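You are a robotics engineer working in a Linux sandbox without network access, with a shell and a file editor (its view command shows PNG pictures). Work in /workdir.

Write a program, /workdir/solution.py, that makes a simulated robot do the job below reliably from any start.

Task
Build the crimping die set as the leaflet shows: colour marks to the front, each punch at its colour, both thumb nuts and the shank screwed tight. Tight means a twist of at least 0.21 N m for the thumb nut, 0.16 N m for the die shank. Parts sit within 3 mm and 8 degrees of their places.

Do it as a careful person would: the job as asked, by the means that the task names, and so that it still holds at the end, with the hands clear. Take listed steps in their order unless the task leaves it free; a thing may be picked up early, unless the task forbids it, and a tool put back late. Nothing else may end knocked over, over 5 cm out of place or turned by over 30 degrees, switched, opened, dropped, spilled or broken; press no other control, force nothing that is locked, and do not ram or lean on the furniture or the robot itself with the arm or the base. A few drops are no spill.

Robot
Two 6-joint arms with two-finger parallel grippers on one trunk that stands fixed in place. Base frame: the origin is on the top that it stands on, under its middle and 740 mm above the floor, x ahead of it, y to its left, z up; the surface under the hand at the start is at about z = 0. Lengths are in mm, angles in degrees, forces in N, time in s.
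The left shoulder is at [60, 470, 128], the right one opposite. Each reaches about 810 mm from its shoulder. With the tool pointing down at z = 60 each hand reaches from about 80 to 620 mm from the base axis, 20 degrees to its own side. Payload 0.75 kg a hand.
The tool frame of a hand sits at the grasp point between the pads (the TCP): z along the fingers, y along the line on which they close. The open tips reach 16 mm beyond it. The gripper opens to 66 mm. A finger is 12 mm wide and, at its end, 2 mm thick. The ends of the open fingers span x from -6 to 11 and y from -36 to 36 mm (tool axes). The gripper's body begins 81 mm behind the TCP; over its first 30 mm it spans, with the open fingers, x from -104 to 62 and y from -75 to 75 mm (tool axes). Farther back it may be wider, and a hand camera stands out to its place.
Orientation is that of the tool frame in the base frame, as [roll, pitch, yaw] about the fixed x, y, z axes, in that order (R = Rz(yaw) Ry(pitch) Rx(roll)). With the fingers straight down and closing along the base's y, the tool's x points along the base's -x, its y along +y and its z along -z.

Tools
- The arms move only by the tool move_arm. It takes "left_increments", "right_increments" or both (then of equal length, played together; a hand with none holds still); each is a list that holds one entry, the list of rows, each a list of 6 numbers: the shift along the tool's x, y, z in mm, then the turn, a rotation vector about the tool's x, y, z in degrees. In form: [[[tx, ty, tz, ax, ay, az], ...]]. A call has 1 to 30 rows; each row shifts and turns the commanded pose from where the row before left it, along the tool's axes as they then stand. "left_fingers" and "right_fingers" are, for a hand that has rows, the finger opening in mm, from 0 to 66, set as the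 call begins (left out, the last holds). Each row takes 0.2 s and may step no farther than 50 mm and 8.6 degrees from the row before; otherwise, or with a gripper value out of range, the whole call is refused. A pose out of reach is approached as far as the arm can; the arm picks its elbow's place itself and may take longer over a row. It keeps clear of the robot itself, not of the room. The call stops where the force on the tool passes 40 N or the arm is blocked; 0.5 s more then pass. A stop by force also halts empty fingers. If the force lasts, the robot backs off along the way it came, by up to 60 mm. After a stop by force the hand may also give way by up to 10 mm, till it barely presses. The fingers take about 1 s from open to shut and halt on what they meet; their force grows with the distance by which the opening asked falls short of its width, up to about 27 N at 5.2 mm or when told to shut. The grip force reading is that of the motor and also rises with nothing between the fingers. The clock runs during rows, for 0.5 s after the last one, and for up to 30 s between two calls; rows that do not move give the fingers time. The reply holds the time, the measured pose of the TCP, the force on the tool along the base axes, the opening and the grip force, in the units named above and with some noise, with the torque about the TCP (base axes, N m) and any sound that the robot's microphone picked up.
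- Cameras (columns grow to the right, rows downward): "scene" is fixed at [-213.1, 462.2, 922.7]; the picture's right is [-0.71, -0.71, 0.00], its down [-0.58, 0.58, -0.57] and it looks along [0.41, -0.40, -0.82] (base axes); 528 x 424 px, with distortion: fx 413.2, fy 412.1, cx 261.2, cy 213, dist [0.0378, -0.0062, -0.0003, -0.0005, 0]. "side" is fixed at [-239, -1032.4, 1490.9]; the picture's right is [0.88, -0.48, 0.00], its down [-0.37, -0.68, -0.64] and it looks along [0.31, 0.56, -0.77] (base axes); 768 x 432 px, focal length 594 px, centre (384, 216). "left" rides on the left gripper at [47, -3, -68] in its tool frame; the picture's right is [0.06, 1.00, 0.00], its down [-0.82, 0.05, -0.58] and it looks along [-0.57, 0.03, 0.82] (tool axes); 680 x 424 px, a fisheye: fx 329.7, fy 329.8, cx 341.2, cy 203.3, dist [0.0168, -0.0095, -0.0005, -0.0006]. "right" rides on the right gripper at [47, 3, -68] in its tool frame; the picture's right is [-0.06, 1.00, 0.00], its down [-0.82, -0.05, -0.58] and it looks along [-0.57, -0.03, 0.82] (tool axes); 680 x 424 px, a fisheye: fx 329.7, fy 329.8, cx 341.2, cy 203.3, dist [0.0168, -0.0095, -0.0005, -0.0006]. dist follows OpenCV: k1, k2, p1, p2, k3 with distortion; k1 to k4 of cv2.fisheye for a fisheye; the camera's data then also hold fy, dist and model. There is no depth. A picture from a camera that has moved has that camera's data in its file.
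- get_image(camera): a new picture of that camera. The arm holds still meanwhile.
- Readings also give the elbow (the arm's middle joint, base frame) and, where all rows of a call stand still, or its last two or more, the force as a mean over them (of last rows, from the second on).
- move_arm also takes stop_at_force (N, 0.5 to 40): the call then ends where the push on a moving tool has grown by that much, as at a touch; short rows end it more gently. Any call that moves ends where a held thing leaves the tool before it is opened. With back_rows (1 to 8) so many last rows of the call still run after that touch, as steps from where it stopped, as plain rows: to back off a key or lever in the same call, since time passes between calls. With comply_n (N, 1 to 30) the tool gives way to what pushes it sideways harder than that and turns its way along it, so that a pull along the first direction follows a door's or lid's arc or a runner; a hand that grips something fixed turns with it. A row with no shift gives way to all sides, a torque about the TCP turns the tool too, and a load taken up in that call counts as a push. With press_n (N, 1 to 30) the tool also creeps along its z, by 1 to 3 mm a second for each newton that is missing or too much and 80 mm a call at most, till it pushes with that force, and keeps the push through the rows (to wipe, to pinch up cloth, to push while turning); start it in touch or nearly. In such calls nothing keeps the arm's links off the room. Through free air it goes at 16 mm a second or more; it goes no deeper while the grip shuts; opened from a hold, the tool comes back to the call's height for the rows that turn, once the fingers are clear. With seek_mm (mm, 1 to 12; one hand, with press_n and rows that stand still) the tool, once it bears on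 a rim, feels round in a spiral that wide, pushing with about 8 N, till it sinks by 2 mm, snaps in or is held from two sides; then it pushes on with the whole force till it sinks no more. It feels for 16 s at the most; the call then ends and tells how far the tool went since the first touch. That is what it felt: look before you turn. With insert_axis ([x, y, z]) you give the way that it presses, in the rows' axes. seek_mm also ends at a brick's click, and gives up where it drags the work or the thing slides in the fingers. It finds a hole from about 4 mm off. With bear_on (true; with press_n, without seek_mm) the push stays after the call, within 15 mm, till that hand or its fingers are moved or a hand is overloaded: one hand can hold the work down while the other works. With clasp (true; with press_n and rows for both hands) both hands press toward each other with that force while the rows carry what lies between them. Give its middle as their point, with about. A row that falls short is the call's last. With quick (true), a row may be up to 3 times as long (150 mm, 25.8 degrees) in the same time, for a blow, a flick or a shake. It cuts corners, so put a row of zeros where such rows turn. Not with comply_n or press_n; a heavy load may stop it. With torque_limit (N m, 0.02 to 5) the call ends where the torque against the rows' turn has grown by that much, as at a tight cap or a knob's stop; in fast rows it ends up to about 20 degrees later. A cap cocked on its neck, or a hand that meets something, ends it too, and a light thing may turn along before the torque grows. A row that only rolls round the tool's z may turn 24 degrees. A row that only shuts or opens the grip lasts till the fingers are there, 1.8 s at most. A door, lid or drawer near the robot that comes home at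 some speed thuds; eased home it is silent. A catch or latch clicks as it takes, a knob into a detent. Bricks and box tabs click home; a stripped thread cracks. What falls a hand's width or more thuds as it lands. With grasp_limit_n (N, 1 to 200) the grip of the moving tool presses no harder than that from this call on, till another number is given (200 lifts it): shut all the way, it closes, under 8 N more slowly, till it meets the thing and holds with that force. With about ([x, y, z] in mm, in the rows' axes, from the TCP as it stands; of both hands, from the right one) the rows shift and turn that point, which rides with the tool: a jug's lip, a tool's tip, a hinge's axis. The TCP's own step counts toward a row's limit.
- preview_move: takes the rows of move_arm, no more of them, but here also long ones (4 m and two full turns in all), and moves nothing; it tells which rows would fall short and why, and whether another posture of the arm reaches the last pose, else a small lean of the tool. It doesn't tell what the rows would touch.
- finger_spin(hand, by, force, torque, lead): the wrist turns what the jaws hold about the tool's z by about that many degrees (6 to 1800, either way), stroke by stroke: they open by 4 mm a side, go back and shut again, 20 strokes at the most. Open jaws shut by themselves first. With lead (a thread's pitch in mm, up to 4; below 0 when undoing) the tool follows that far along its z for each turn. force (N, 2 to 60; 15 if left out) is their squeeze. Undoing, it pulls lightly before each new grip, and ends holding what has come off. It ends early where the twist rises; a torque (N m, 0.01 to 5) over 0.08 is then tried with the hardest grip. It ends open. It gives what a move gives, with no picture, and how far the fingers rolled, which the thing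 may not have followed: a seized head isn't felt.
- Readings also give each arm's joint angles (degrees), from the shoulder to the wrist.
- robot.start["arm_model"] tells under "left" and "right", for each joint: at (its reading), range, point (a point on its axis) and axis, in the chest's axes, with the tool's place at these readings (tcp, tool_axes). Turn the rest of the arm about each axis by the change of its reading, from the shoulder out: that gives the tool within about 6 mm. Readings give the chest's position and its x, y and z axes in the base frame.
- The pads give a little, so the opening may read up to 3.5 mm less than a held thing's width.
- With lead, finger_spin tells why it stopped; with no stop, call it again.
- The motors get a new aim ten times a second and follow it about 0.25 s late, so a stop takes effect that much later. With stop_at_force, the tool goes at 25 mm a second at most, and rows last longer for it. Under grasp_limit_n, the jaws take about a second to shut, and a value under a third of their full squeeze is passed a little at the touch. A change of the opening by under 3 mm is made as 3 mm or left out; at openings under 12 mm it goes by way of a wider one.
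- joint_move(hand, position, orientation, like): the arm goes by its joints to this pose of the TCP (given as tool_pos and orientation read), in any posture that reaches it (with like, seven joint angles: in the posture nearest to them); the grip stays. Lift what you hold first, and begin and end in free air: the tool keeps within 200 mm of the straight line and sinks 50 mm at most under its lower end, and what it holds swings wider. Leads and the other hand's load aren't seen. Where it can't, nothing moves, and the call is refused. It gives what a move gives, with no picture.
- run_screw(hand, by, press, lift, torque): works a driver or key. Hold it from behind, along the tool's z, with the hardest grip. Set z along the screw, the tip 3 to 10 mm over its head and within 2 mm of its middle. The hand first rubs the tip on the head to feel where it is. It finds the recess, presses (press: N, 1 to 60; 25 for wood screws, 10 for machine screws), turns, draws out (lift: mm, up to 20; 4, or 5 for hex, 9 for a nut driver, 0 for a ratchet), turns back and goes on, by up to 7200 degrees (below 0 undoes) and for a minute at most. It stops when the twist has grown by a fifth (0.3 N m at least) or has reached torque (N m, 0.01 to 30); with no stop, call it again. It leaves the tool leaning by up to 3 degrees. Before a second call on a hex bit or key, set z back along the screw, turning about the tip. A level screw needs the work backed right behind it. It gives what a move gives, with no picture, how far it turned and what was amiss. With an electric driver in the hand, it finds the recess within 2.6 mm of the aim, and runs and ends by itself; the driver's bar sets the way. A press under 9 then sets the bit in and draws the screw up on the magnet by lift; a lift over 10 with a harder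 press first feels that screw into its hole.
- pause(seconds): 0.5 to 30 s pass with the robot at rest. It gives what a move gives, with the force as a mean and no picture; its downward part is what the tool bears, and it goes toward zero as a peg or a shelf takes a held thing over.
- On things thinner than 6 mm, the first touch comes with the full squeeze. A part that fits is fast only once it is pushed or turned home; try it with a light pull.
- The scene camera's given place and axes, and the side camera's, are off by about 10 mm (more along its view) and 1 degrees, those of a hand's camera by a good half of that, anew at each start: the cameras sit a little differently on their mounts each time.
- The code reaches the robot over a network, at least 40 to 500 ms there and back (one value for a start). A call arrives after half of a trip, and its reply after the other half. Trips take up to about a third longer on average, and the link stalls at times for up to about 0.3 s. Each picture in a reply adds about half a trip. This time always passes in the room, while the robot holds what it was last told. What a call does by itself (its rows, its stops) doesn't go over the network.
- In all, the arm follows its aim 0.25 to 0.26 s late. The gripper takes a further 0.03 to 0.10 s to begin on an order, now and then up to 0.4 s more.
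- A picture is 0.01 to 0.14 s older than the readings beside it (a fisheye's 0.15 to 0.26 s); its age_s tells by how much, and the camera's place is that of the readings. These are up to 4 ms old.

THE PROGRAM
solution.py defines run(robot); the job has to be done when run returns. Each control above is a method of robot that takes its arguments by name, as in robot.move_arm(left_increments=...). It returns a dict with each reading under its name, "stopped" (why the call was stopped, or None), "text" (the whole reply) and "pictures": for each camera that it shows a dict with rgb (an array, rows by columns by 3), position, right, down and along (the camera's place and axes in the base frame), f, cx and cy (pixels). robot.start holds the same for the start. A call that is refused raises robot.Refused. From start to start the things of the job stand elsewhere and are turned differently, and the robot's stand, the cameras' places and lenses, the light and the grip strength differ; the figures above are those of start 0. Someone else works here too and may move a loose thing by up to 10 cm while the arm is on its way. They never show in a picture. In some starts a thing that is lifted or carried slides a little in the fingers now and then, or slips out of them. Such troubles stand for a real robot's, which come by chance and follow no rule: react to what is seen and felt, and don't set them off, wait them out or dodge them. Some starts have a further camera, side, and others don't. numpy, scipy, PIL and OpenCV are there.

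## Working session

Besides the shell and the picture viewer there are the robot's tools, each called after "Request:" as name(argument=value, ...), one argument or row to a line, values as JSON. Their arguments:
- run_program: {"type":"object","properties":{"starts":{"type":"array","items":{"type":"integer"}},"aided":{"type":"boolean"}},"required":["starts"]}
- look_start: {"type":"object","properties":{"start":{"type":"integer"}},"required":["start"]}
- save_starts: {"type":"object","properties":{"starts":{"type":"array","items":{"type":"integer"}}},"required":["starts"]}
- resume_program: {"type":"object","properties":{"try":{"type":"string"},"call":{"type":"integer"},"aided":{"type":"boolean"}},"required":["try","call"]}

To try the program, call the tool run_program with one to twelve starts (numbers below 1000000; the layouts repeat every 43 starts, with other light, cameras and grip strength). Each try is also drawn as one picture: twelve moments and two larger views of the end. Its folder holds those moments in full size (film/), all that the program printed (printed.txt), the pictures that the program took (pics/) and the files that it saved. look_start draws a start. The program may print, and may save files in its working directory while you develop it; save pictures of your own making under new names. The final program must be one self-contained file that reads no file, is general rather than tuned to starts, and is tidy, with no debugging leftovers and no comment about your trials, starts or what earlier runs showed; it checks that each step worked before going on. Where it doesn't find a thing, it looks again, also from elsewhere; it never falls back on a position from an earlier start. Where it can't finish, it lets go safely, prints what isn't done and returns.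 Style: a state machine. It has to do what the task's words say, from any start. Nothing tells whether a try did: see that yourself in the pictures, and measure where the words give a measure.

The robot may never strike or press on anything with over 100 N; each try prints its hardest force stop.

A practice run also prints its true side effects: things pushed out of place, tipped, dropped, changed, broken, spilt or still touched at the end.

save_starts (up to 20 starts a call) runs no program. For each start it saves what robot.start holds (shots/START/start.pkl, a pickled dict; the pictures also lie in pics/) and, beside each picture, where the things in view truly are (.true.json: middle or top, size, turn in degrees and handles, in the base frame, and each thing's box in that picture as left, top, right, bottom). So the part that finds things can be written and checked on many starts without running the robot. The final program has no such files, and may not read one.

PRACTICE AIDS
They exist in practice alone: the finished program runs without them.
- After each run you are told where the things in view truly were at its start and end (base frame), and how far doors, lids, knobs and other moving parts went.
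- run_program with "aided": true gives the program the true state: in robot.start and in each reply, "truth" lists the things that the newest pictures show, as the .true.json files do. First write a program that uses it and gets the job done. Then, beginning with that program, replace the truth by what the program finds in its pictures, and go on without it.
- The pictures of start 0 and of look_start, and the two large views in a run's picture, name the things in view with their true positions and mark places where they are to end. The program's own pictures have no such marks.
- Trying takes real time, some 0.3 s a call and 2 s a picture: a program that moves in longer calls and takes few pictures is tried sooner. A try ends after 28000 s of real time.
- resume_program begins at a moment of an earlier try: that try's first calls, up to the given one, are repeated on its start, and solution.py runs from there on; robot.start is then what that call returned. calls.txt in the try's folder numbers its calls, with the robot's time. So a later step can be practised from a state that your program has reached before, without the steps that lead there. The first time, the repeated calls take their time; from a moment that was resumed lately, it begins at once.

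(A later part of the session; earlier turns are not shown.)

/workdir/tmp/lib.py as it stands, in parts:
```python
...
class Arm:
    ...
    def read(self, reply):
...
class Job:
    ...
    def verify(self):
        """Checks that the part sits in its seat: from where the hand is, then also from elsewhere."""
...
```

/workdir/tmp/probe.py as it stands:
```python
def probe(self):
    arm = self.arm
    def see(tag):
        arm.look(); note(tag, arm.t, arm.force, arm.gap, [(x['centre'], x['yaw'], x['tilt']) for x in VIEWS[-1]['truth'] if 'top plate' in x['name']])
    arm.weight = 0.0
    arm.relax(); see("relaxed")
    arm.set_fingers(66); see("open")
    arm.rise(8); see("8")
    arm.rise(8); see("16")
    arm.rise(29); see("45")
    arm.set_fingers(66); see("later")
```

```bash
cd /workdir && cat src/5_arm.py; sed -n 258,288p src/8_cell.py; cat src/4b_finder.py | sed -n 95,219p
```

```text
# ---------------------------------------------------------------- the arms

class Trouble(Exception):
    """A step did not go as planned."""


FRICTION = np.array([0.26, 0.5, 0.45, 0.09, 0.1, 0.3])       # how far a joint trails its command
JOINT_TOLERANCE = np.array([0.02, 0.025, 0.035, 0.06, 0.06, 0.15])
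SOFTNESS = 0.45e-3          # of the shoulder and the elbow, in degrees per N mm
FINE_STEP = 2.3             # the shortest step that the arm follows well


class Arm:
    """One arm, its calibration, and the ways to move it. All poses taken and given are true poses."""

    def __init__(self, robot, side):
        self.robot, self.side = robot, side
        self.errors = np.zeros(15)          # joint offsets, camera mount, place of the shoulder
        self.read(robot.start)
        self.aim = self.joints              # joint angles of the commanded pose
        self.aim_known = False
        self.bias = np.zeros(6)             # what the commands need beyond sag and friction
        self.friction = FRICTION
        self.direction = np.zeros(6)        # in which each joint last turned
        self.opening = OPEN
        self.weight = 0.0                   # of what the hand holds, in N
        self.sightings = []

    def read(self, reply):
        side = self.side
        turn = Rotation.from_euler("xyz", reply[side + "_orientation"], degrees=True).as_rotvec(degrees=True)
        self.joints = backward(side, pose(reply[side + "_tool_pos"], turn))
        self.force = np.array(reply[side + "_wrist_force"], float)
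        self.torque = np.array(reply[side + "_torque"], float)
        self.gap, self.grip = reply[side + "_finger_gap"], reply[side + "_grasp_force"]
        self.text = reply.get("text", "")
        self.t = reply["t"]  #D

    def tool_at(self, joints, errors=None):
        errors = self.errors if errors is None else errors
        return shift(*errors[12:]) @ forward(self.side, joints + errors[:6])

    def joints_for(self, tool):
        return backward(self.side, shift(*-self.errors[12:]) @ tool) - self.errors[:6]

    def room(self, tool):
        return joint_room(self.joints_for(tool))

    @property
    def tool(self):
        return self.tool_at(self.joints)

    @property
    def mount(self):
        return MOUNTS[self.side] @ untwist(self.errors[6:12])

    def sag(self, joints):
        """How far the commands have to lie beyond the joints to bear the weight of the arm and its load."""
        _, q2, q3, q4, q5, _ = np.radians(joints)
        upper, fore = np.sin(q2 + 0.2), np.sin(q2 + q3)
        hand = fore * np.cos(q5) + np.cos(q2 + q3) * np.sin(q5) * np.cos(q4)
        levers = np.array([0, UPPER_ARM * upper, 0, 0, 0, 0]) + np.array([0, 1, 1, 0, 0, 0]) * (FOREARM * fore + HAND * hand)
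        own = np.array([0, -upper - 0.5 * fore, -0.62 * fore, 0.65 * np.sin(q4) * np.sin(q5) * fore, -0.45 * hand, 0])
        return own - SOFTNESS * self.weight * levers

    def look(self):
        reply = self.robot.get_image(camera=self.side)
        CALLS[0] += 1  #D
        view = View(self, reply["pictures"][self.side]["rgb"])
        view.n = len(VIEWS)  #D
        VIEWS.append(dict(side=self.side, tag="", joints=self.joints, gap=self.gap, errors=self.errors.copy(), t=self.t, truth=reply.get("truth")))  #D
        np.save(f"v{view.n:03d}.npy", view.rgb); pickle.dump((VIEWS, MOVES, FITS), open("log.pkl", "wb"))  #D
        return view

    def call(self, control, **arguments):
        CALLS[0] += 1  #D
        try:
            reply = getattr(self.robot, control)(**arguments)
        except self.robot.Refused as refusal:
            raise Trouble(f"{control} was refused: {refusal}") from refusal
        self.read(reply)
        if reply["stopped"] or "out of reach" in self.text:
            self.aim, self.aim_known = self.joints, False
            note("STOPPED", self.side, control, reply["stopped"], [l for l in self.text.split("\n") if "reach" in l])  #D
            return False
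        return True

    def send(self, aims, opening=None, rest=0, **options):
        """Runs through the joint aims, one row each if it is short enough. Tells whether the arm got through unstopped."""
        self.opening = self.opening if opening is None else float(np.clip(opening, 0, OPEN))
        path = [self.aim]
        for q in aims:
            step = twist(inverse(forward(self.side, path[-1])) @ forward(self.side, q))
            path += list(np.linspace(path[-1], q, 2 + int(max(norm(step[:3]) / 48, norm(step[3:]) / 8.3)))[1:])
        path += path[-1:] * rest
        for first in range(0, len(path) - 1, 30):
            tools = [forward(self.side, q) for q in path[first:first + 31]]
            rows = [twist(inverse(a) @ b).round(4).tolist() for a, b in zip(tools, tools[1:])]
            before = self.joints  #D
            if not self.call("move_arm", **{self.side + "_increments": [rows], self.side + "_fingers": self.opening}, **options):
                return False
            self.aim = path[first + len(rows)]
            MOVES.append((self.side, self.t, before, self.aim, self.joints, self.force, self.gap, self.grip, len(rows), self.aim_known))  #D
        return True

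    def regain_aim(self):
        """Commands the present pose outright, so that the commanded pose is known again."""
        aim = self.joints + self.sag(self.joints) + np.clip(self.bias, -0.5, 0.5)
        tool = forward(self.side, aim)
        self.aim_known = self.call(
            "joint_move", hand=self.side, position=tool[:3, 3].tolist(),
            orientation=Rotation.from_matrix(tool[:3, :3]).as_euler("xyz", degrees=True).tolist(),
            like=np.insert(aim * JOINT_SIGNS[self.side], 2, 0).tolist())
        self.aim, self.direction = aim if self.aim_known else self.joints, np.zeros(6)
        MOVES.append((self.side, self.t, self.joints, self.aim, self.joints, self.force, self.gap, self.grip, 0, self.aim_known))  #D

    def sweep(self, path, opening=None, speed=1.0):
        """Moves through free air along straight lines in joint space, starting and ending gently."""
        fine, start = [self.aim], self.joints
        for q in path:
            fine += list(np.linspace(fine[-1], q + self.sag(q), 13)[1:])
        tools = [forward(self.side, q) for q in fine]
        steps = np.array([twist(inverse(a) @ b) for a, b in zip(tools, tools[1:])])
        length = np.r_[0, np.cumsum(np.maximum(norm(steps[:, :3], 1) / (44 * speed), norm(steps[:, 3:], 1) / 7.6) + 1e-6)]
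        pace = np.r_[0.3, 0.7, np.ones(max(0, int(np.ceil(length[-1] - 2)))), 0.7, 0.3]
        marks = np.cumsum(pace) / pace.sum() * length[-1]
        aims = np.array([np.interp(marks, length, column) for column in np.transpose(fine)]).T
        directions = np.clip(4 * np.diff([start, *aims], axis=0), -1, 1)
        if not self.send(aims + self.friction * directions, opening, rest=1):
            raise Trouble(f"the {self.side} arm was stopped on its way")
        self.bias, self.direction = 0.5 * np.clip(path[-1] - self.joints, -0.6, 0.6), np.zeros(6)

    def nudge(self, goal, opening=None):
        """One straight move toward the goal that allows for the joints' friction, and learns from what is still missing."""
        start, end = self.tool, self.joints_for(goal)
        way = twist(inverse(start) @ goal)
        rows = 1 + int(np.ceil(max(norm(way[:3]) / 12, norm(way[3:]) / 3.5)))
        direction = np.sign(end - self.joints) * (abs(end - self.joints) > JOINT_TOLERANCE)
        path = [self.joints_for(start @ untwist(way * (1 - left ** 2))) for left in np.linspace(1, 0, rows + 1)[1:]]
        aims = [np.where(direction != 0, q + self.sag(q) + self.bias + direction * self.friction, self.aim) for q in path]
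        if not self.send(aims, opening):
            raise Trouble(f"the {self.side} arm was stopped")
        self.learn(end, direction)

    def learn(self, end, direction):
        missing, turned = abs(direction) * (end - self.joints), direction * self.direction < 0
        if abs(self.force[2] + self.weight) < 5:
            self.friction = np.clip(self.friction + 0.15 * turned * direction * missing, 0.4 * FRICTION, 2 * FRICTION)
        self.bias = np.clip(self.bias + (0.75 - 0.15 * turned) * missing, -3, 3)
        self.direction = np.where(direction != 0, direction, self.direction)

    def glide(self, aside, down):
        """A short step down that leaves the commanded orientation alone; the arm follows it more truly than any other.

        Of the shift aside, it makes as much as it can without a shoulder or an elbow turning back.
        """
        straight, wanted = (self.joints_for(shift(*part, -down) @ self.tool) - self.joints for part in ((0, 0), aside))
        share = min([1.0] + [0.85 * a / (a - b) for a, b in zip(straight[1:3], wanted[1:3]) if a * b < 0.15 * a * a])
        outward = rotation((0, 0, self.joints[0]))[:2, 0]
        way = np.sign(wanted[0]) * (abs(wanted[0]) > JOINT_TOLERANCE[0])
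        end, start = self.joints + wanted, forward(self.side, self.aim)
        swing = end[0] + self.bias[0] + way * self.friction[0] - self.aim[0] if way else 0.0
        wrist = start[:3, 3] - HAND * start[:3, 2] - SHOULDER[self.side]
        step = np.r_[max(share, 0.5) * (aside @ outward) * outward, -down] + rotation((0, 0, swing)) @ wrist - wrist
        parts = [1 - FINE_STEP / down, 1] if down > 2 * FINE_STEP else [1]
        if not self.send([backward(self.side, shift(*part * step) @ start) for part in parts]):
            raise Trouble(f"the {self.side} arm was stopped")
        self.learn(end, np.array([way, 0, 0, 0, 0, 0]))
        self.direction[1:3] = np.sign(straight[1:3])
        self.bias[1:3] = (self.aim - self.joints - self.sag(self.joints) - self.direction * self.friction)[1:3]

    def step_to(self, goal, points, opening=None):
        """Brings the points of the tool to where the goal puts them: by gliding, if that is enough."""
        off = np.atleast_2d(apply(goal, points) - apply(self.tool, points))
        x, y, z = middle = off.mean(0)
        onward = np.sign(self.joints_for(shift(z=-1) @ self.tool) - self.joints)[1:3] @ self.direction[1:3] == 2
        turned = norm(twist(inverse(self.tool) @ goal)[3:]) > 1.2 or norm((off - middle)[:, :2], 1).max() > 0.45
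        if onward and not turned and z < -1 and np.hypot(x, y) < 3 and opening in (None, self.opening):
            self.glide(middle[:2], max(-z, FINE_STEP))
            self.how = "g"  #D
        else:
            self.nudge(goal, opening)
            self.how = "n"  #D

    def miss(self, goal, points=TIP):
        """How far points of the tool are from where the goal would put them: sideways at the most, and over it."""
        off = np.atleast_2d(apply(self.tool, points) - apply(goal, points))
        return norm(off[:, :2], 1).max(), off[:, 2].mean()

    def close_in(self, goal, points=TIP, tolerance=1.0, opening=None):
        """Comes down to the goal through free air in short steps; starts over if the points end outside the tolerance."""
        trace = []  #D
        for attempt in range(3):
            if attempt:
                self.nudge(shift(z=5.5 * FINE_STEP) @ goal)
            for height in FINE_STEP * np.array([4, 3, 2, 1, 0]):
                if height < self.miss(goal, points)[1] - 1.3 and (height in (0, 2 * FINE_STEP) or tolerance < 1.2):
                    self.step_to(shift(z=height) @ goal, points, opening)
                    trace.append(self.how + "%.1f/%.1f" % self.miss(goal, points))  #D
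            if self.miss(goal, points)[0] < tolerance * (1 + attempt / 2):
                break
        note("   close", *trace)  #D

    def lower(self, goal, steps, force=8.0, points=TIP, guided=-np.inf):
        """Goes down the goal's vertical until it is there or bears on something; gives the height that is left.

        steps gives the step for a height. Below the height guided, the tool keeps to the line that it is led along.
        """
        free, bias, stalls = [], self.bias.copy(), 0
        trace = []  #D
        while (left := self.miss(goal, points)[1]) > 1:
            step = min(steps(left), left)
            self.step_to(shift(z=-step) @ self.tool if left < guided else shift(z=left - step) @ goal, points)
            gone = left - self.miss(goal, points)[1]
            push = self.force[2] + self.weight - np.clip(np.median(free[-4:] or [1]), 0, 3)
            trace.append(self.how + "%.1f/%.1f" % self.miss(goal, points) + f":{self.force[2]:.0f}")  #D
            if gone > 0.6 * step and push < force:
                free.append(self.force[2] + self.weight)
                bias, stalls = self.bias.copy(), 0
            else:
                stalls += 1
                if push > 2 * force or (gone < 0.5 * step and push > force) or stalls > 6:
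                    break
        note("   lower", *trace)  #D
        self.bias = bias
        return self.miss(goal, points)[1]

    def rise(self, height, step=100.0):
        """Goes straight up, correcting after each step."""
        start = self.tool
        for z in np.linspace(0, height, int(np.ceil(height / step)) + 1)[1:]:
            goal = shift(z=z) @ start
            if self.room(goal) > -2:
                self.nudge(goal)

    def set_fingers(self, opening):
        self.send([], opening, rest=4)

    def relax(self):
        """Takes back whatever the command lies beyond the arm's place, so that nothing springs when the fingers open."""
        tool, push = forward(self.side, self.joints), self.force + (0, 0, self.weight)
        levers = np.array([forward(self.side, self.joints + 0.01 * axis)[:3, 3] - tool[:3, 3] for axis in np.eye(6)[:3]]) / np.radians(0.01)
        neutral = self.joints + self.sag(self.joints)
        if self.aim_known:
            self.bias[:3] = np.clip(self.aim[:3] + SOFTNESS * levers @ push - neutral[:3], -0.7, 0.7)
        self.send([neutral + self.bias * (1, 1, 1, 0, 0, 0)])
        self.direction = np.zeros(6)

    def roll(self, to, down=0.0, opening=None, **options):
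        """Turns the last joint to this angle while sinking a little. Tells whether it got there unstopped."""
        aim = self.aim + self.joints_for(shift(z=-down) @ self.tool) - self.joints
        rows = 1 + int(abs(to - self.aim[5]) / 8)
        return self.send(np.linspace(self.aim, np.r_[aim[:5], to], rows + 1)[1:], opening, rest=1, **options)

    def seek(self):
        """Lets the robot feel for the hole, straight down."""
        self.relax()
        self.send([], rest=2, press_n=10, seek_mm=3, insert_axis=(-self.tool[2, :3]).round(4).tolist())
        note("  seek", self.text.split("\n")[:2])  #D
        self.regain_aim()

    def note_sighting(self, view, thing, fit):
        """Keeps a fit of the shoe or the fingers for the calibration."""
        doubt = np.linalg.inv(fit.information + 1e-4 * np.eye(6)) + np.diag(np.square([0.25] * 3 + [0.1] * 3))
        self.sightings.append((thing, view.joints, inverse(view.camera) @ fit.pose, np.linalg.cholesky(np.linalg.inv(doubt)).T))

    def misfit(self, errors, shoe):
        mount = MOUNTS[self.side] @ untwist(errors[6:12])
        expected = np.array([1, 0.5, 0.5, 5, 5, 5, 8, 8, 8, 0.7, 0.7, 0.7, 10, 10, 10])
        terms = [errors / expected]
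        for thing, joints, seen, weight in self.sightings:
            frame = inverse(shoe) @ self.tool_at(joints, errors) if thing == "shoe" else np.eye(4)
            terms.append(weight @ twist(frame @ mount @ seen))
        return np.concatenate(terms)


VIEWS, MOVES, CALLS, FITS = [], [], [0], []  #D
def calibrate(arms, shoe):
    """Fits the arms' errors and the shoe's place to all sightings; gives the shoe's pose."""
    def misfit(x):
        return np.concatenate([arm.misfit(errors, on_table(*x[:3])) for arm, errors in zip(arms, x[3:].reshape(-1, 15))])

    start = np.r_[shoe[:2, 3], heading(shoe), np.concatenate([arm.errors for arm in arms])]
    best = least_squares(misfit, start, loss="soft_l1", f_scale=2, max_nfev=8).x
    for arm, errors in zip(arms, best[3:].reshape(-1, 15)):
        arm.errors = errors
    note("calib", best[:3], [len(a.sightings) for a in arms], float(np.sqrt((misfit(best) ** 2).mean())), *[a.errors for a in arms])  #D
    return on_table(*best[:3])



        kind, pinch = self.load.kind, shift(*TIP - (0, 0, 4))
        shape, patch = (shape.moved(inverse(pinch) @ self.held) for shape in (kind.shape, kind.patch or kind.shape))
        place, covers = view.tool @ pinch, view.covers() + self.bench.assembly().moved(self.bench.shoe)
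        options = [fitted(np.eye(4))]
        if options[0][1].count < 15:
            note("  load hidden", view.n)  #D
            return True
        if options[0][1].support < 0.6:
            options += [fitted(shift(*way * length), 0.12) for way in (-place[2, :3], np.eye(3)[2]) for length in (-6, -3, 2, 4, 6, 8, 10, 13)]
            options += [fitted(pose((x, 0, z), (0, tilt, 0)), 0.33) for x, z, tilt in product((0, -3, 3), (0, 5), (-14, -7, 7, 14))]
        score, best = max(options, key=lambda option: option[0])
        note("  load", view.n, options[0][0], options[0][1].support, score, best.support, best.count, twist(inverse(place) @ best.pose))  #D
        FITS.append(("load", view.n, kind.name, None, best.pose @ inverse(pinch) @ self.held, best.support))  #D
        if best.support < 0.25 or max(score - 0.3, best.support) < 0.42:
            return False
        self.held = pinch @ inverse(place) @ best.pose @ inverse(pinch) @ self.held
        return True

    def sight_assembly(self, view, shoe, without=None):
        """The shoe's pose as this picture shows it, starting from a guess."""
        assembly, covers = self.bench.assembly(without), self.covers(view)
        if without:
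            covers += without.shape.moved(shoe)
        doubt = 3, 3, 2, 0.5, 0.5, 1.5
        fit = view.fit(assembly, shoe, covers, doubt, (4, 3, 2, 1.5, 1.2, 1.2))
        if fit.support < 0.6:
            fit = max(fit, view.fit(assembly, view.slide(assembly, shoe, covers, 30), covers, doubt), key=lambda fit: fit.support)
        note("  shoe", view.n, fit.support, fit.count, twist(inverse(shoe) @ fit.pose))  #D
        FITS.append(("shoe", view.n, [(p.kind.name, p.place) for p in self.bench.parts if p.step and p is not without], None, fit.pose, fit.support))  #D
        if fit.support < 0.35:
            colour, place = view.overlap(likeness * clear, part.rest.patch, part.place, 6, clear)
            fits = [view.fit(part.rest.shape, start, covers, (2, 2, 1.5, 1, 1, 3), (3, 2, 1.5, 1.2)) for start in (part.place, place)]
            scores.append(np.sqrt(max(colour, 0.1)) * max(fit.support for fit in fits))
            weights.append(fits[0].count)
        return np.dot(scores, weights) / (sum(weights) + 20)

    def on_table(self, point):
        """The part in each of its usual ways to lie on the table, about this point."""
        clears = self.clears_at(point)
        for view, likeness, clear in zip(self.views, self.likenesses, clears):
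            near = np.float32(likeness * clear * (norm(view.ground(PIXELS, 10) - point, 2) < 75))
            for rest in self.kind.rests:
                for part in candidates(view, self.kind, rest, near, clear, 6):
                    part.score = self.score(part, clears)
                    yield part

    def seated(self, seats):
        """The part in about one of these poses."""
        for seat in seats:
            fit = fit_edges(self.sights, self.kind.shape, seat, (1.5, 1.5, 2, 2, 2, 3), (4, 3, 2, 1.5, 1.2, 1.2))
            part = lying_as(self.kind, fit.pose)
            part.score = fit.support * fit.count / (fit.count + 20)
            yield part

    def coloured_spots(self, point, reach):
        """Up to three spots in the room about the point that have the part's colour in all pictures that show them."""
        across = np.arange(-reach, reach + 1, 5.0)
        grid = np.stack(np.meshgrid(point[0] + across, point[1] + across, np.arange(4, 140, 5.0), indexing="ij"), -1)
        hits, shown = np.zeros((2, *grid.shape[:3]))
        for view, likeness, clear in zip(self.views, self.likenesses, self.clears):
            pixels, hidden = view.pixels(grid), self.known.hides(view.camera[:3, 3], grid.reshape(-1, 3)).reshape(shown.shape)
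            visible = in_picture(pixels) * sample(clear, pixels) * ~hidden
            hits, shown = hits + visible * sample(likeness, pixels), shown + visible
        density = gaussian_filter(ramp(hits / (shown + 0.6), 0.45, 0.7), 1.4)
        for _ in range(3):
            if density.max() > 0.04:
                spot = grid.reshape(-1, 3)[density.argmax()]
                near = norm(grid - spot, 3) < 26
                yield np.average(grid[near], axis=0, weights=density[near] ** 2)
                density[near] = 0

    def tumbled(self, point, reach):
        """The part turned any way, at the spots that have its colour, so that it rests on the table or on something."""
        def merit(fit):
            return fit.support * fit.count / (fit.count + 40)

        kind = self.kind
        centred = shift(z=-kind.height / 2)
        shape, patch = kind.shape.moved(centred), (kind.patch or kind.shape).moved(centred)
        for spot in self.coloured_spots(point, reach):
            clears = self.clears_at(spot)
            colours = [(view, likeness * clear, clear) for view, likeness, clear in zip(self.views, self.likenesses, clears)]
            places = [shift(*spot) @ turn @ shift(*-patch.bounds.mean((0, 1))) for turn in all_turns(kind)]
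            places.sort(key=lambda place: -sum(view.overlap(likeness, patch, place, 8, clear)[0] for view, likeness, clear in colours))
            fits = [fit_edges(self.sights, shape, place, (6, 6, 6, 15, 15, 15), (9, 7, 5, 4, 3, 2)) for place in places[:90]]
            for spread in (3.0, 2.0):
                fits = sorted(fits, key=merit)[-8:]
                fits += [fit_edges(self.sights, shape, fit.pose @ untwist(jolt), (4, 4, 4, 8, 8, 8), (5, 4, 3, 2, 1.5, 1.5))
                         for fit in fits for jolt in spread * CHANCE.normal(size=(6, 6)) * (1, 1, 1, 2.5, 2.5, 2.5)]
            for fit in sorted(fits, key=merit)[-8:]:
                surface = apply(fit.pose, np.vstack(shape.corners + [shape.edges[:, :3]]))
                if -4 < min(self.known.clearance(surface), surface[:, 2].min()) < 5:
                    part = lying_as(kind, fit.pose @ centred)
                    part.score = self.score(part, clears) - 0.05
                    yield part


def all_turns(kind):
    """Orientations spread over all the ways in which a part can be turned."""
    slants = np.degrees(np.arccos(np.linspace(1, 0 if kind.reversible else -1, 60)))
    return [about_z(137.5 * i) @ about_y(slant) @ about_z(spin) for i, slant in enumerate(slants) for spin in range(0, kind.period or 1, 30)]


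def lying_as(kind, placed):
    """The part with this pose: upright if it nearly is, or else askew."""
    if kind.reversible and placed[2, 2] < 0:
        placed = placed @ shift(z=kind.height) @ about_y(180)
    if placed[2, 2] > 0.985:
        middle = shift(z=kind.height / 2)
        return Part(kind, kind.rests[0], levelled(placed @ middle) @ inverse(kind.rests[0].part @ middle))
    place = shift(*apply(placed, (0, 0, kind.height / 2))[:2])
    return Part(kind, kind.rest("askew", inverse(place) @ placed), place)


def colour_evidence(part, views, likenesses, clears):
    """How well the part's colour is seen at its place, over all pictures that show the place; None if none does."""
    scores, weights = [], []
    for view, likeness, clear in zip(views, likenesses, clears):
        if share_shown(view, clear, part.rest.patch, part.place) > 0.7:
            scores.append(view.overlap(likeness, part.rest.patch, part.place, 6, clear)[0])
            weights.append(norm(view.camera[:3, 3] - part.place[:3, 3]) ** -3)
    return np.average(scores, weights=weights) if scores else None


def clash(a, b):
    """Whether two supposed parts take up the same room."""
    if {a.kind, b.kind} in [{RACK, punch} for punch in PUNCHES]:
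        return False
    return any(p.shape.clearance(apply(q.pose, [(0, 0, z * q.kind.height) for z in (0.2, 0.5, 0.8)])) < 1.5 for p, q in ((a, b), (b, a)))


def find_parts(views, kinds, fixtures, any_way=()):
    """All parts of these kinds that the pictures show on the table, the surest first; those in any_way may have fallen over."""
    clears = [view.clear_of(fixtures) for view in views]
    found = []
    for colour in dict.fromkeys(kind.colour for kind in kinds):
        likenesses = [view.likeness(colour) * clear for view, clear in zip(views, clears)]
        for kind in (kind for kind in kinds if kind.colour == colour):
            for rest in kind.rests if kind in any_way or kind is SHANK else kind.rests[:1]:
                seen = [part for view, likeness, clear in zip(views, likenesses, clears) for part in candidates(view, kind, rest, likeness, clear)]
                distinct = []
                for part in sorted(seen, key=lambda part: -part.score):
                    if part.score > 0.15 and all(apart(part.place, other.place) > 12 for other in distinct):
                        distinct.append(part)
                for part in distinct:
                    evidence = colour_evidence(part, views, likenesses, clears) or 0.3
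                    part.score = np.sqrt(part.score * evidence) * (1 if rest.name == "upright" or kind is SHANK else 0.93)
                found += distinct
    chosen = []
    for part in sorted(found, key=lambda part: -part.score):
        if part.score > 0.3 and not any(clash(part, other) for other in chosen):
            chosen.append(part)
    return chosen
```

```bash
cd /workdir && cat tmp/t27.py; cat tmp/fv.py | head -40; cat tmp/ed.py; cat build.py | head -50
```

```text
import sys,re,collections; sys.path.insert(0,'tmp')
from fv import *
R=collections.defaultdict(list)
for run in sys.argv[1:]:
    d,V,F=fits(run);t=open(d+'/notes.txt').read()
    for m in re.finditer(r'== verify.*?\n(.*?)(?=\n==)',t,re.S):
        o=[]
        for n in map(int,re.findall(r'seated (\d+)',m.group(1))):
            f=[f for f in F if f[1]==n and f[0]=='seated'][0];s=[f for f in F if f[1]==n and f[0]=='shoe'][0];k=KINDS[f[2]];v=view(d,V,n)
            cov=v.covers()+sum((KINDS[a].shape.moved(p) for a,p in s[2]),SHOE).moved(s[4])
            pts=apply(f[4],(k.patch or k.shape).cloud);eye=v.camera[:3,3]
            mid=pts.mean(0);pts=mid+(pts-mid)*0.85
            px=v.pixels(pts);ok=in_picture(px)&~cov.hides(eye,pts)
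            o.append('%.0f/%d'%(100*sample(v.likeness(k.colour),px[ok]).mean() if ok.any() else -1,ok.sum()))
        R[k.name.split()[-1] if 'plate' not in k.name else k.name].append('+'.join(o))
for k,v in R.items(): print(k,' '.join(x if '+' in x else x.split('/')[0] for x in v),v[0])
import sys; sys.path.insert(0,'tmp')
from ov import *
KINDS={s.kind.name:s.kind for s in STEPS}
def fits(run):
    d=rdir(run);V,M,F=pickle.load(open(d+'/log.pkl','rb'));return d,V,F
def view(d,V,n):
    v=V[n];a=Arm.__new__(Arm);a.side,a.errors,a.joints,a.gap=v['side'],v['errors'],v['joints'],v['gap']
    w=View(a,np.load(f'{d}/v{n:03d}.npy'));w.n=n;return w
if __name__=='__main__':
    ims=[];half,sc,cols=float(sys.argv[1]),float(sys.argv[2]),int(sys.argv[3])
    for run,idx in zip(sys.argv[4::2],sys.argv[5::2]):
        d,V,F=fits(run)
        for n in eval(idx):
            f=[f for f in F if f[1]==n and f[0]!='shoe'];f=f[0] if f[0][0]=='load' else f[-1];v=view(d,V,n)
            ims.append(draw(v,[(KINDS[f[2]].shape,f[4],v.covers())],half,sc,label=f'{f[0]} {f[5]:.2f}'))
    mont(ims,cols)
import glob
def sub(n, a, b, c=1):
    path=glob.glob(f'/workdir/src/{str(n).split("_")[0]}_*.py')[0]
    s=open(path).read(); assert a in s, (path,a); open(path,'w').write(s.replace(a,b,c))
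def method(n, name, new):
    """replace a method/function (by name) with new text"""
    import re
    path=glob.glob(f'/workdir/src/{str(n).split("_")[0]}_*.py')[0]; L=open(path).read().split('\n')
    i=next(i for i,l in enumerate(L) if re.match(rf'\s*def {name}\(',l)); ind=len(L[i])-len(L[i].lstrip())
    j=i+1
    while j<len(L) and (not L[j].strip() or len(L[j])-len(L[j].lstrip())>ind): j+=1
    while not L[j-1].strip(): j-=1
    if not new.strip(): j+=1
    open(path,'w').write('\n'.join(L[:i]+(new.strip('\n').split('\n') if new.strip() else [])+L[j:]))
import glob,sys,re
opt=dict(a.split('=') for a in sys.argv[1:] if '=' in a)
src=''.join(open(f).read() for f in sorted(glob.glob('src/[0-9]*.py'),key=lambda f:f.replace('99','z')))
res=glob.glob('/workdir/runs/'+opt['r'].replace('/','*/s')+'.pkl')[0] if 'r' in opt else None
src+=f"DROP = [{opt.get('drop','')}]  #D\n"
src+=f"RESUME, STATE, STOP_AT, STOP_AFTER = {res!r}, {opt.get('state')!r}, {opt.get('at',99)}, {opt.get('after',99)}  #D\n"
if 'final' in sys.argv: src=''.join(l for l in src.splitlines(True) if not l.rstrip().endswith('#D'))
compile(src,'s','exec')
if 'lib' not in sys.argv: open('solution.py','w').write(src)
if 'final' not in sys.argv: open('tmp/lib.py','w').write(src)
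if opt.get('state')=='probe': open('solution.py','a').write(open('tmp/probe.py').read()+'Job.probe=probe\n')
```

```bash
cd /workdir && python build.py lib && sed -i "s/            f=\[f for f in F if f\[1\]==n and f\[0\]=='seated'\]\[0\];/            if not [f for f in F if f[1]==n and f[0]=='seated']: continue\n            f=[f for f in F if f[1]==n and f[0]=='seated'][0];/" tmp/t27.py && sed -i "s/R\[k.name.split/o and R[k.name.split/" tmp/t27.py && ls runs | tail -20 && python tmp/t27.py 034_start0 034_start2 034_start5 040_start1 040_start3 040_start4 040_start6 040_start7 040_start8
```

```text
034_start4
034_start5
034_start6
034_start7
035_start1
035_start3
035_start4
035_start6
035_start8
036_start12
036_start13
038_start12
039_start12
040_start1
040_start3
040_start4
040_start6
040_start7
040_start8
041_start6
anvil 100 100 100 100 100 100 100 100 100 100/202
guide 92 93 94 92 32 78 68 94 74 51 90 81 95 93 14 18 91 78 92/170
post 76 67 72 72 25 77 86 39 59 65 64 71 74 59 69 40 57 74 76/105
spring 97 99 100 99 99 93 100 100 99 99 95 83 99 100 99 99 98 87 97/77
bush 91 90 52 99 53 92 89 94 93 80 84 88 97 91 85 96 70 98 91/127
punch plate 83 88 83 83 83 83 88 86 83 83/12
punch 100 100 100 100 100 100 100 93 100 100 100 100 100 99 100 100 100 100 100 100 100 100 99 100 100 93 100 100/22
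top plate 77 75 81 78 80 78 16/216+17/233 79 86 77/209
nut 100 100 100 99 100 100 100 100 100 100 100 100 100 100 100 100 100/34+100/34+100/34 100 100/34
```

```bash
cd /workdir && cat > tmp/t28.py <<'E'
import sys,re,collections,numpy as np
R=collections.defaultdict(list)
for run in sys.argv[1:]:
    t=open(f'runs/{run}/notes.txt').read()
    for m in re.finditer(r'== verify.*?\n(.*?)(?=\n==)',t,re.S):
        L=re.findall(r'seated \d+ ([a-z ]+) ([\d.]+) (\d+) \[(.*?)\]',m.group(1))
        if L: R[L[0][0].split()[-1] if 'plate' not in L[0][0] else L[0][0]].append([(float(a),int(b),*map(float,c.replace(',',' ').split())) for _,a,b,c in L])
for k,v in R.items():
    a=np.array([x[0] for x in v if len(x)==1]);print(k,len(a),'supp',a[:,0].min(),np.median(a[:,0]),'count',a[:,1].min(),'xy',np.hypot(a[:,2],a[:,3]).max().round(1),'z',a[:,4].min(),a[:,4].max(),'tilt',abs(a[:,5]).max(),abs(a[:,6]).max())
    for x in v:
        if len(x)>1: print('   ',x)
E
python tmp/t28.py 034_start0 034_start2 034_start5 040_start1 040_start3 040_start4 040_start6 040_start7 040_start8; sed -n 60,125p src/3_vision.py
```

```text
anvil 9 supp 0.72 0.87 count 96.0 xy 1.0 z -1.1 0.6 tilt 2.3 2.3
guide 18 supp 0.65 0.82 count 71.0 xy 1.5 z -1.5 0.7 tilt 2.7 3.0
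post 18 supp 0.68 0.805 count 38.0 xy 1.7 z 0.1 1.9 tilt 4.5 2.1
spring 18 supp 0.67 0.765 count 51.0 xy 1.5 z -0.2 2.0 tilt 1.3 1.4
bush 18 supp 0.53 0.695 count 69.0 xy 1.8 z 1.1 2.9 tilt 1.2 1.7
punch plate 9 supp 0.82 0.88 count 130.0 xy 2.8 z 0.5 2.3 tilt 1.7 0.5
punch 27 supp 0.8 0.92 count 23.0 xy 0.6 z -3.0 -0.2 tilt 1.7 1.2
top plate 8 supp 0.85 0.865 count 84.0 xy 1.3 z -1.9 0.1 tilt 0.4 1.5
    [(0.38, 89, 1.3, 1.4, -4.7, -1.8, 3.0), (0.56, 114, -0.4, -0.7, -5.2, -0.1, 3.9)]
nut 17 supp 0.56 0.67 count 26.0 xy 1.2 z -0.4 3.3 tilt 2.1 3.0
    [(0.77, 48, 0.2, 1.3, 4.2, -0.6, 0.2), (0.71, 48, 0.0, 1.0, 1.9, -0.5, -0.4), (0.67, 48, 0.7, -0.2, 2.7, -1.3, -1.5)]
shank 7 supp 0.66 0.8 count 77.0 xy 1.0 z 1.7 3.6 tilt 1.0 0.9
    pose: np.ndarray
    support: float = 0.0
    count: int = 0
    information: np.ndarray = field(default_factory=lambda: np.zeros((6, 6)))


def fit_edges(sights, shape, place, doubt, spreads, start=None):
    """Fits a shape's edges to pictures, each with what covers it. doubt is the error expected of place, in its own axes."""
    prior = np.diag(1 / np.square(doubt, dtype=float))
    guess = place if start is None else start
    for spread in spreads:
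        errors = np.vstack([view.edge_errors(shape, guess, covers, spread) for view, covers in sights])
        if len(errors) < 8:
            return Fit(place)
        offset, strength, jacobian = errors[:, 0], errors[:, 1], errors[:, 2:]
        strayed, step = twist(inverse(place) @ guess), np.zeros(6)
        for _ in range(4):
            weight = 2 * strength / (1 + ((offset - jacobian @ step) / (0.4 * spread)) ** 2) ** 2
            information = jacobian.T @ (jacobian * weight[:, None])
            step = np.linalg.solve(information + prior, jacobian.T @ (weight * offset) - prior @ strayed)
        guess = guess @ untwist(step)
    support = ((abs(offset - jacobian @ step) < 0.8) & (strength > 0.2)).mean()
    return Fit(guess, support, len(errors), information)


class View:
    """A picture from a hand camera, with the joint angles at which it was taken."""

    def __init__(self, arm, rgb):
        self.arm, self.rgb, self.joints, self.gap = arm, rgb, arm.joints, arm.gap
        self.correction = np.eye(4)         # of the hand's place, by what the picture shows

    @property
    def tool(self):
        return self.correction @ self.arm.tool_at(self.joints)

    @property
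    def camera(self):
        return self.tool @ self.arm.mount

    @cached_property
    def lab(self):
        lab = cv2.cvtColor(self.rgb.astype(np.float32) / 255, cv2.COLOR_RGB2Lab) * np.float32([1, 1.3, 1.3])
        return cv2.GaussianBlur(lab, (0, 0), 0.7)

    def pixels(self, points):
        return project(apply(inverse(self.camera), points))

    def ground(self, pixels, height=0.0):
        """Where the pixels' rays meet a level plane."""
        camera = self.camera
        direction = rays(pixels) @ camera[:3, :3].T
        return camera[:3, 3] + direction * ((height - camera[2, 3]) / np.minimum(direction[..., 2], -1e-3))[..., None]

    def covers(self):
        """What is always in the way of the camera: its own fingers."""
        return fingers(self.gap).moved(self.tool)

    def visible(self, shape, place, covers):
        """The shape's edge samples, in its own frame, that the camera sees past the covers."""
        camera = self.camera
        eye = apply(inverse(place), camera[:3, 3])
        points, tangents = shape.outline(eye)
        world = apply(place, points)
        keep = in_picture(project(apply(inverse(camera), world)))
        points, tangents, world = points[keep], tangents[keep], world[keep]
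```

```bash
cd /workdir && sed 's/== verify/== tighten/' tmp/t28.py > tmp/t28b.py && python tmp/t28b.py 034_start0 034_start2 034_start5 040_start1 040_start3 040_start4 040_start6 040_start7 040_start8; grep -n "THREAD_LENGTH\s*[,=]" src/2_shapes.py; grep -A22 '== run_down' runs/040_start7/notes.txt | grep 'seated\|stroke\|==' | tail -50 | cut -c1-110
```

```text
nut 14 supp 0.45 0.73 count 35.0 xy 1.9 z -0.6 1.5 tilt 1.1 1.7
    [(0.65, 48, 0.5, 0.4, 0.8, -0.1, -0.1), (0.77, 48, 0.1, 0.3, 1.2, -0.5, 0.6)]
    [(0.58, 48, -0.0, 0.4, 2.8, -0.4, 0.0), (0.77, 48, 0.9, 0.1, 1.1, -0.3, 0.9)]
    [(0.68, 38, 0.2, -0.1, 0.1, 0.1, -0.1), (0.67, 39, 0.4, -0.1, 0.3, 0.2, -0.1)]
    [(0.7, 40, 0.2, -0.5, -0.0, 0.5, -0.5), (0.68, 40, 0.2, -0.5, 0.3, 0.3, -0.3)]
    [(0.77, 48, -0.5, -0.4, 0.9, -0.3, -0.7), (0.83, 48, -0.1, -0.2, 0.9, -0.4, -1.0)]
shank 7 supp 0.76 0.82 count 74.0 xy 1.5 z 0.7 2.5 tilt 1.0 0.6
194:THREAD_PITCH, THREAD_LENGTH = 1.25, 7.6
== run_down t=1092 calls=936
  seated 161 thumb nut 0.77 48 [-0.1 -1.3  8.3  0.4 -0.7]
  stroke True 113.26 0.08 29.40 [0.5 0.1 6.3]
  seated 162 thumb nut 0.75 48 [-0.2 -1.3  7.5  0.6 -1. ]
  stroke True 113.39 0.07 29.90 [-0.1  1.   3.9]
  seated 163 thumb nut 0.75 48 [-0.2 -1.3  6.6  0.7 -0.7]
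  stroke True 112.87 0.09 29.40 [1.7 1.3 1.4]
  seated 164 thumb nut 0.69 48 [-0.2 -1.2  5.9  0.6 -0.9]
  stroke True 113.08 0.08 30.40 [-5.6 -4.3  3. ]
  seated 165 thumb nut 0.73 48 [-0.1 -1.3  5.3  0.4 -0.8]
  stroke True 113.41 0.11 29.40 [-2.6  2.   0.4]
  seated 166 thumb nut 0.75 48 [-0.2 -1.2  4.2  0.5 -0.5]
== run_down t=1364 calls=1077
  seated 179 thumb nut 0.77 48 [-0.1 -0.3  7.7  0.1 -0.5]
  stroke True 113.31 0.10 29.40 [-0.9 -3.   0.2]
  seated 180 thumb nut 0.83 48 [ 0.2 -0.3  7.   0.4 -0.4]
  stroke True 113.79 0.07 30.10 [ 4.   6.2 -0.2]
  seated 181 thumb nut 0.85 48 [ 0.  -0.3  5.9  0.1 -0.1]
  stroke True 113.51 0.09 29.40 [-0.5  1.8  6.5]
  seated 182 thumb nut 0.81 48 [-0.1 -0.1  4.9 -0.  -0. ]
  stroke True 113.22 0.10 30.10 [-2.  -2.6  2.9]
  seated 183 thumb nut 0.73 48 [-0.  -0.2  4.2 -0.  -0.1]
  stroke True 113.40 0.08 29.40 [2.5 3.5 0.4]
  seated 184 thumb nut 0.77 48 [ 0.1 -0.2  3.6 -0.  -0.2]
== run_down t=1738 calls=1316
  seated 206 shank 0.84 82 [-0.4 -0.6  6.9  0.8 -0.6]
  stroke True 113.68 0.07 25.10 [ 0.9  2.3 -0.2]
  seated 207 shank 0.78 82 [-0.5 -0.5  6.1  0.7 -0.6]
  stroke True 113.77 0.10 25.30 [2.4 1.9 8.6]
  seated 208 shank 0.76 82 [-0.5 -0.6  5.4  0.7 -0.6]
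  stroke True 113.46 0.08 25.10 [2.4 0.8 8.5]
  seated 209 shank 0.79 82 [-0.3 -0.5  4.4  0.7 -0.5]
  stroke True 113.90 0.11 25.10 [-1.7 -3.4  0.8]
  seated 210 shank 0.76 82 [-0.6 -0.6  3.8  0.5 -0.9]
  stroke True 113.71 0.12 24.80 [2.2 4.5 0.8]
  seated 211 shank 0.76 82 [-0.5 -0.5  2.9  0.8 -0.7]
```

```bash
cd /workdir && for r in 034_start0 034_start2 034_start5 040_start1 040_start3 040_start4 040_start6 040_start7 040_start8; do grep -B5 -A5 '^  seek' runs/$r/notes.txt | grep 'seek\|left\|lower\|TROUBLE\|^--' | cut -c1-330 | sed "s/^/${r: -1} /"; done
```

```text
1   left 0.38 4.92
1    lower g0.3/7.9:15
1   left 0.19 4.93
1   seek ['t: 268.1', 'left_tool_pos: [328.7, 470.5, 224.7]']
1    lower n0.6/3.8:-0 g0.6/3.5:8
1   left 0.12 0.99
4    lower g1.1/11.0:-0 g1.4/8.7:1 g0.9/8.3:8
4   left 0.80 5.23
4   seek ['t: 308.2', 'left_tool_pos: [193.6, -60.4, 51.8]']
4    lower n8.4/8.4:-2 g9.6/8.4:-2 g9.8/8.3:4 g10.0/8.3:7
4   left 10.03 6.86
4 TROUBLE the anvil sticks 10 mm beside its seat and 7 mm over it
4 --
4    lower g0.1/27.1:6
4   left 0.10 24.06
4   seek ['t: 864.6', 'left_tool_pos: [327.7, 470.7, 229.7]']
4    lower n1.7/5.5:-2 g1.7/5.3:2 g1.6/4.6:1 g1.6/4.3:7
4   left 1.65 1.67
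6    lower g0.3/20.5:2 g0.7/18.8:8 g0.6/18.8:11
6   left 0.67 15.81
6   seek ['t: 1517.6', 'left_tool_pos: [332.7, 468.4, 232.6]']
6    lower n3.0/10.1:6
6   left 2.61 7.35
7   left 1.90 25.29
7    lower g0.7/26.1:19
7   left 1.89 24.96
7   seek ['t: 736.4', 'left_tool_pos: [332.0, 469.0, 233.4]']
7    lower n2.0/24.7:8 g1.7/17.0:6 g2.1/9.3:4 g1.9/5.3:6 g1.5/4.9:9 g1.1/4.8:17
7   left 0.94 2.20
7 --
7    lower g0.4/27.6:8
7   left 0.29 24.57
7   seek ['t: 803.1', 'left_tool_pos: [332.1, 468.9, 233.7]']
7    lower n7.1/28.6:-2 g7.4/28.3:-1 g7.5/27.8:0 g7.6/27.6:5
7   left 7.36 25.19
7 TROUBLE the punch plate sticks 7 mm beside its seat and 25 mm over it
7 --
7    lower g0.5/26.8:1 g0.3/26.6:6
7   left 0.20 23.60
7   seek ['t: 846.6', 'left_tool_pos: [332.1, 468.9, 233.7]']
7    lower n2.6/4.9:1 g2.5/4.8:4
7   left 2.13 2.00
```

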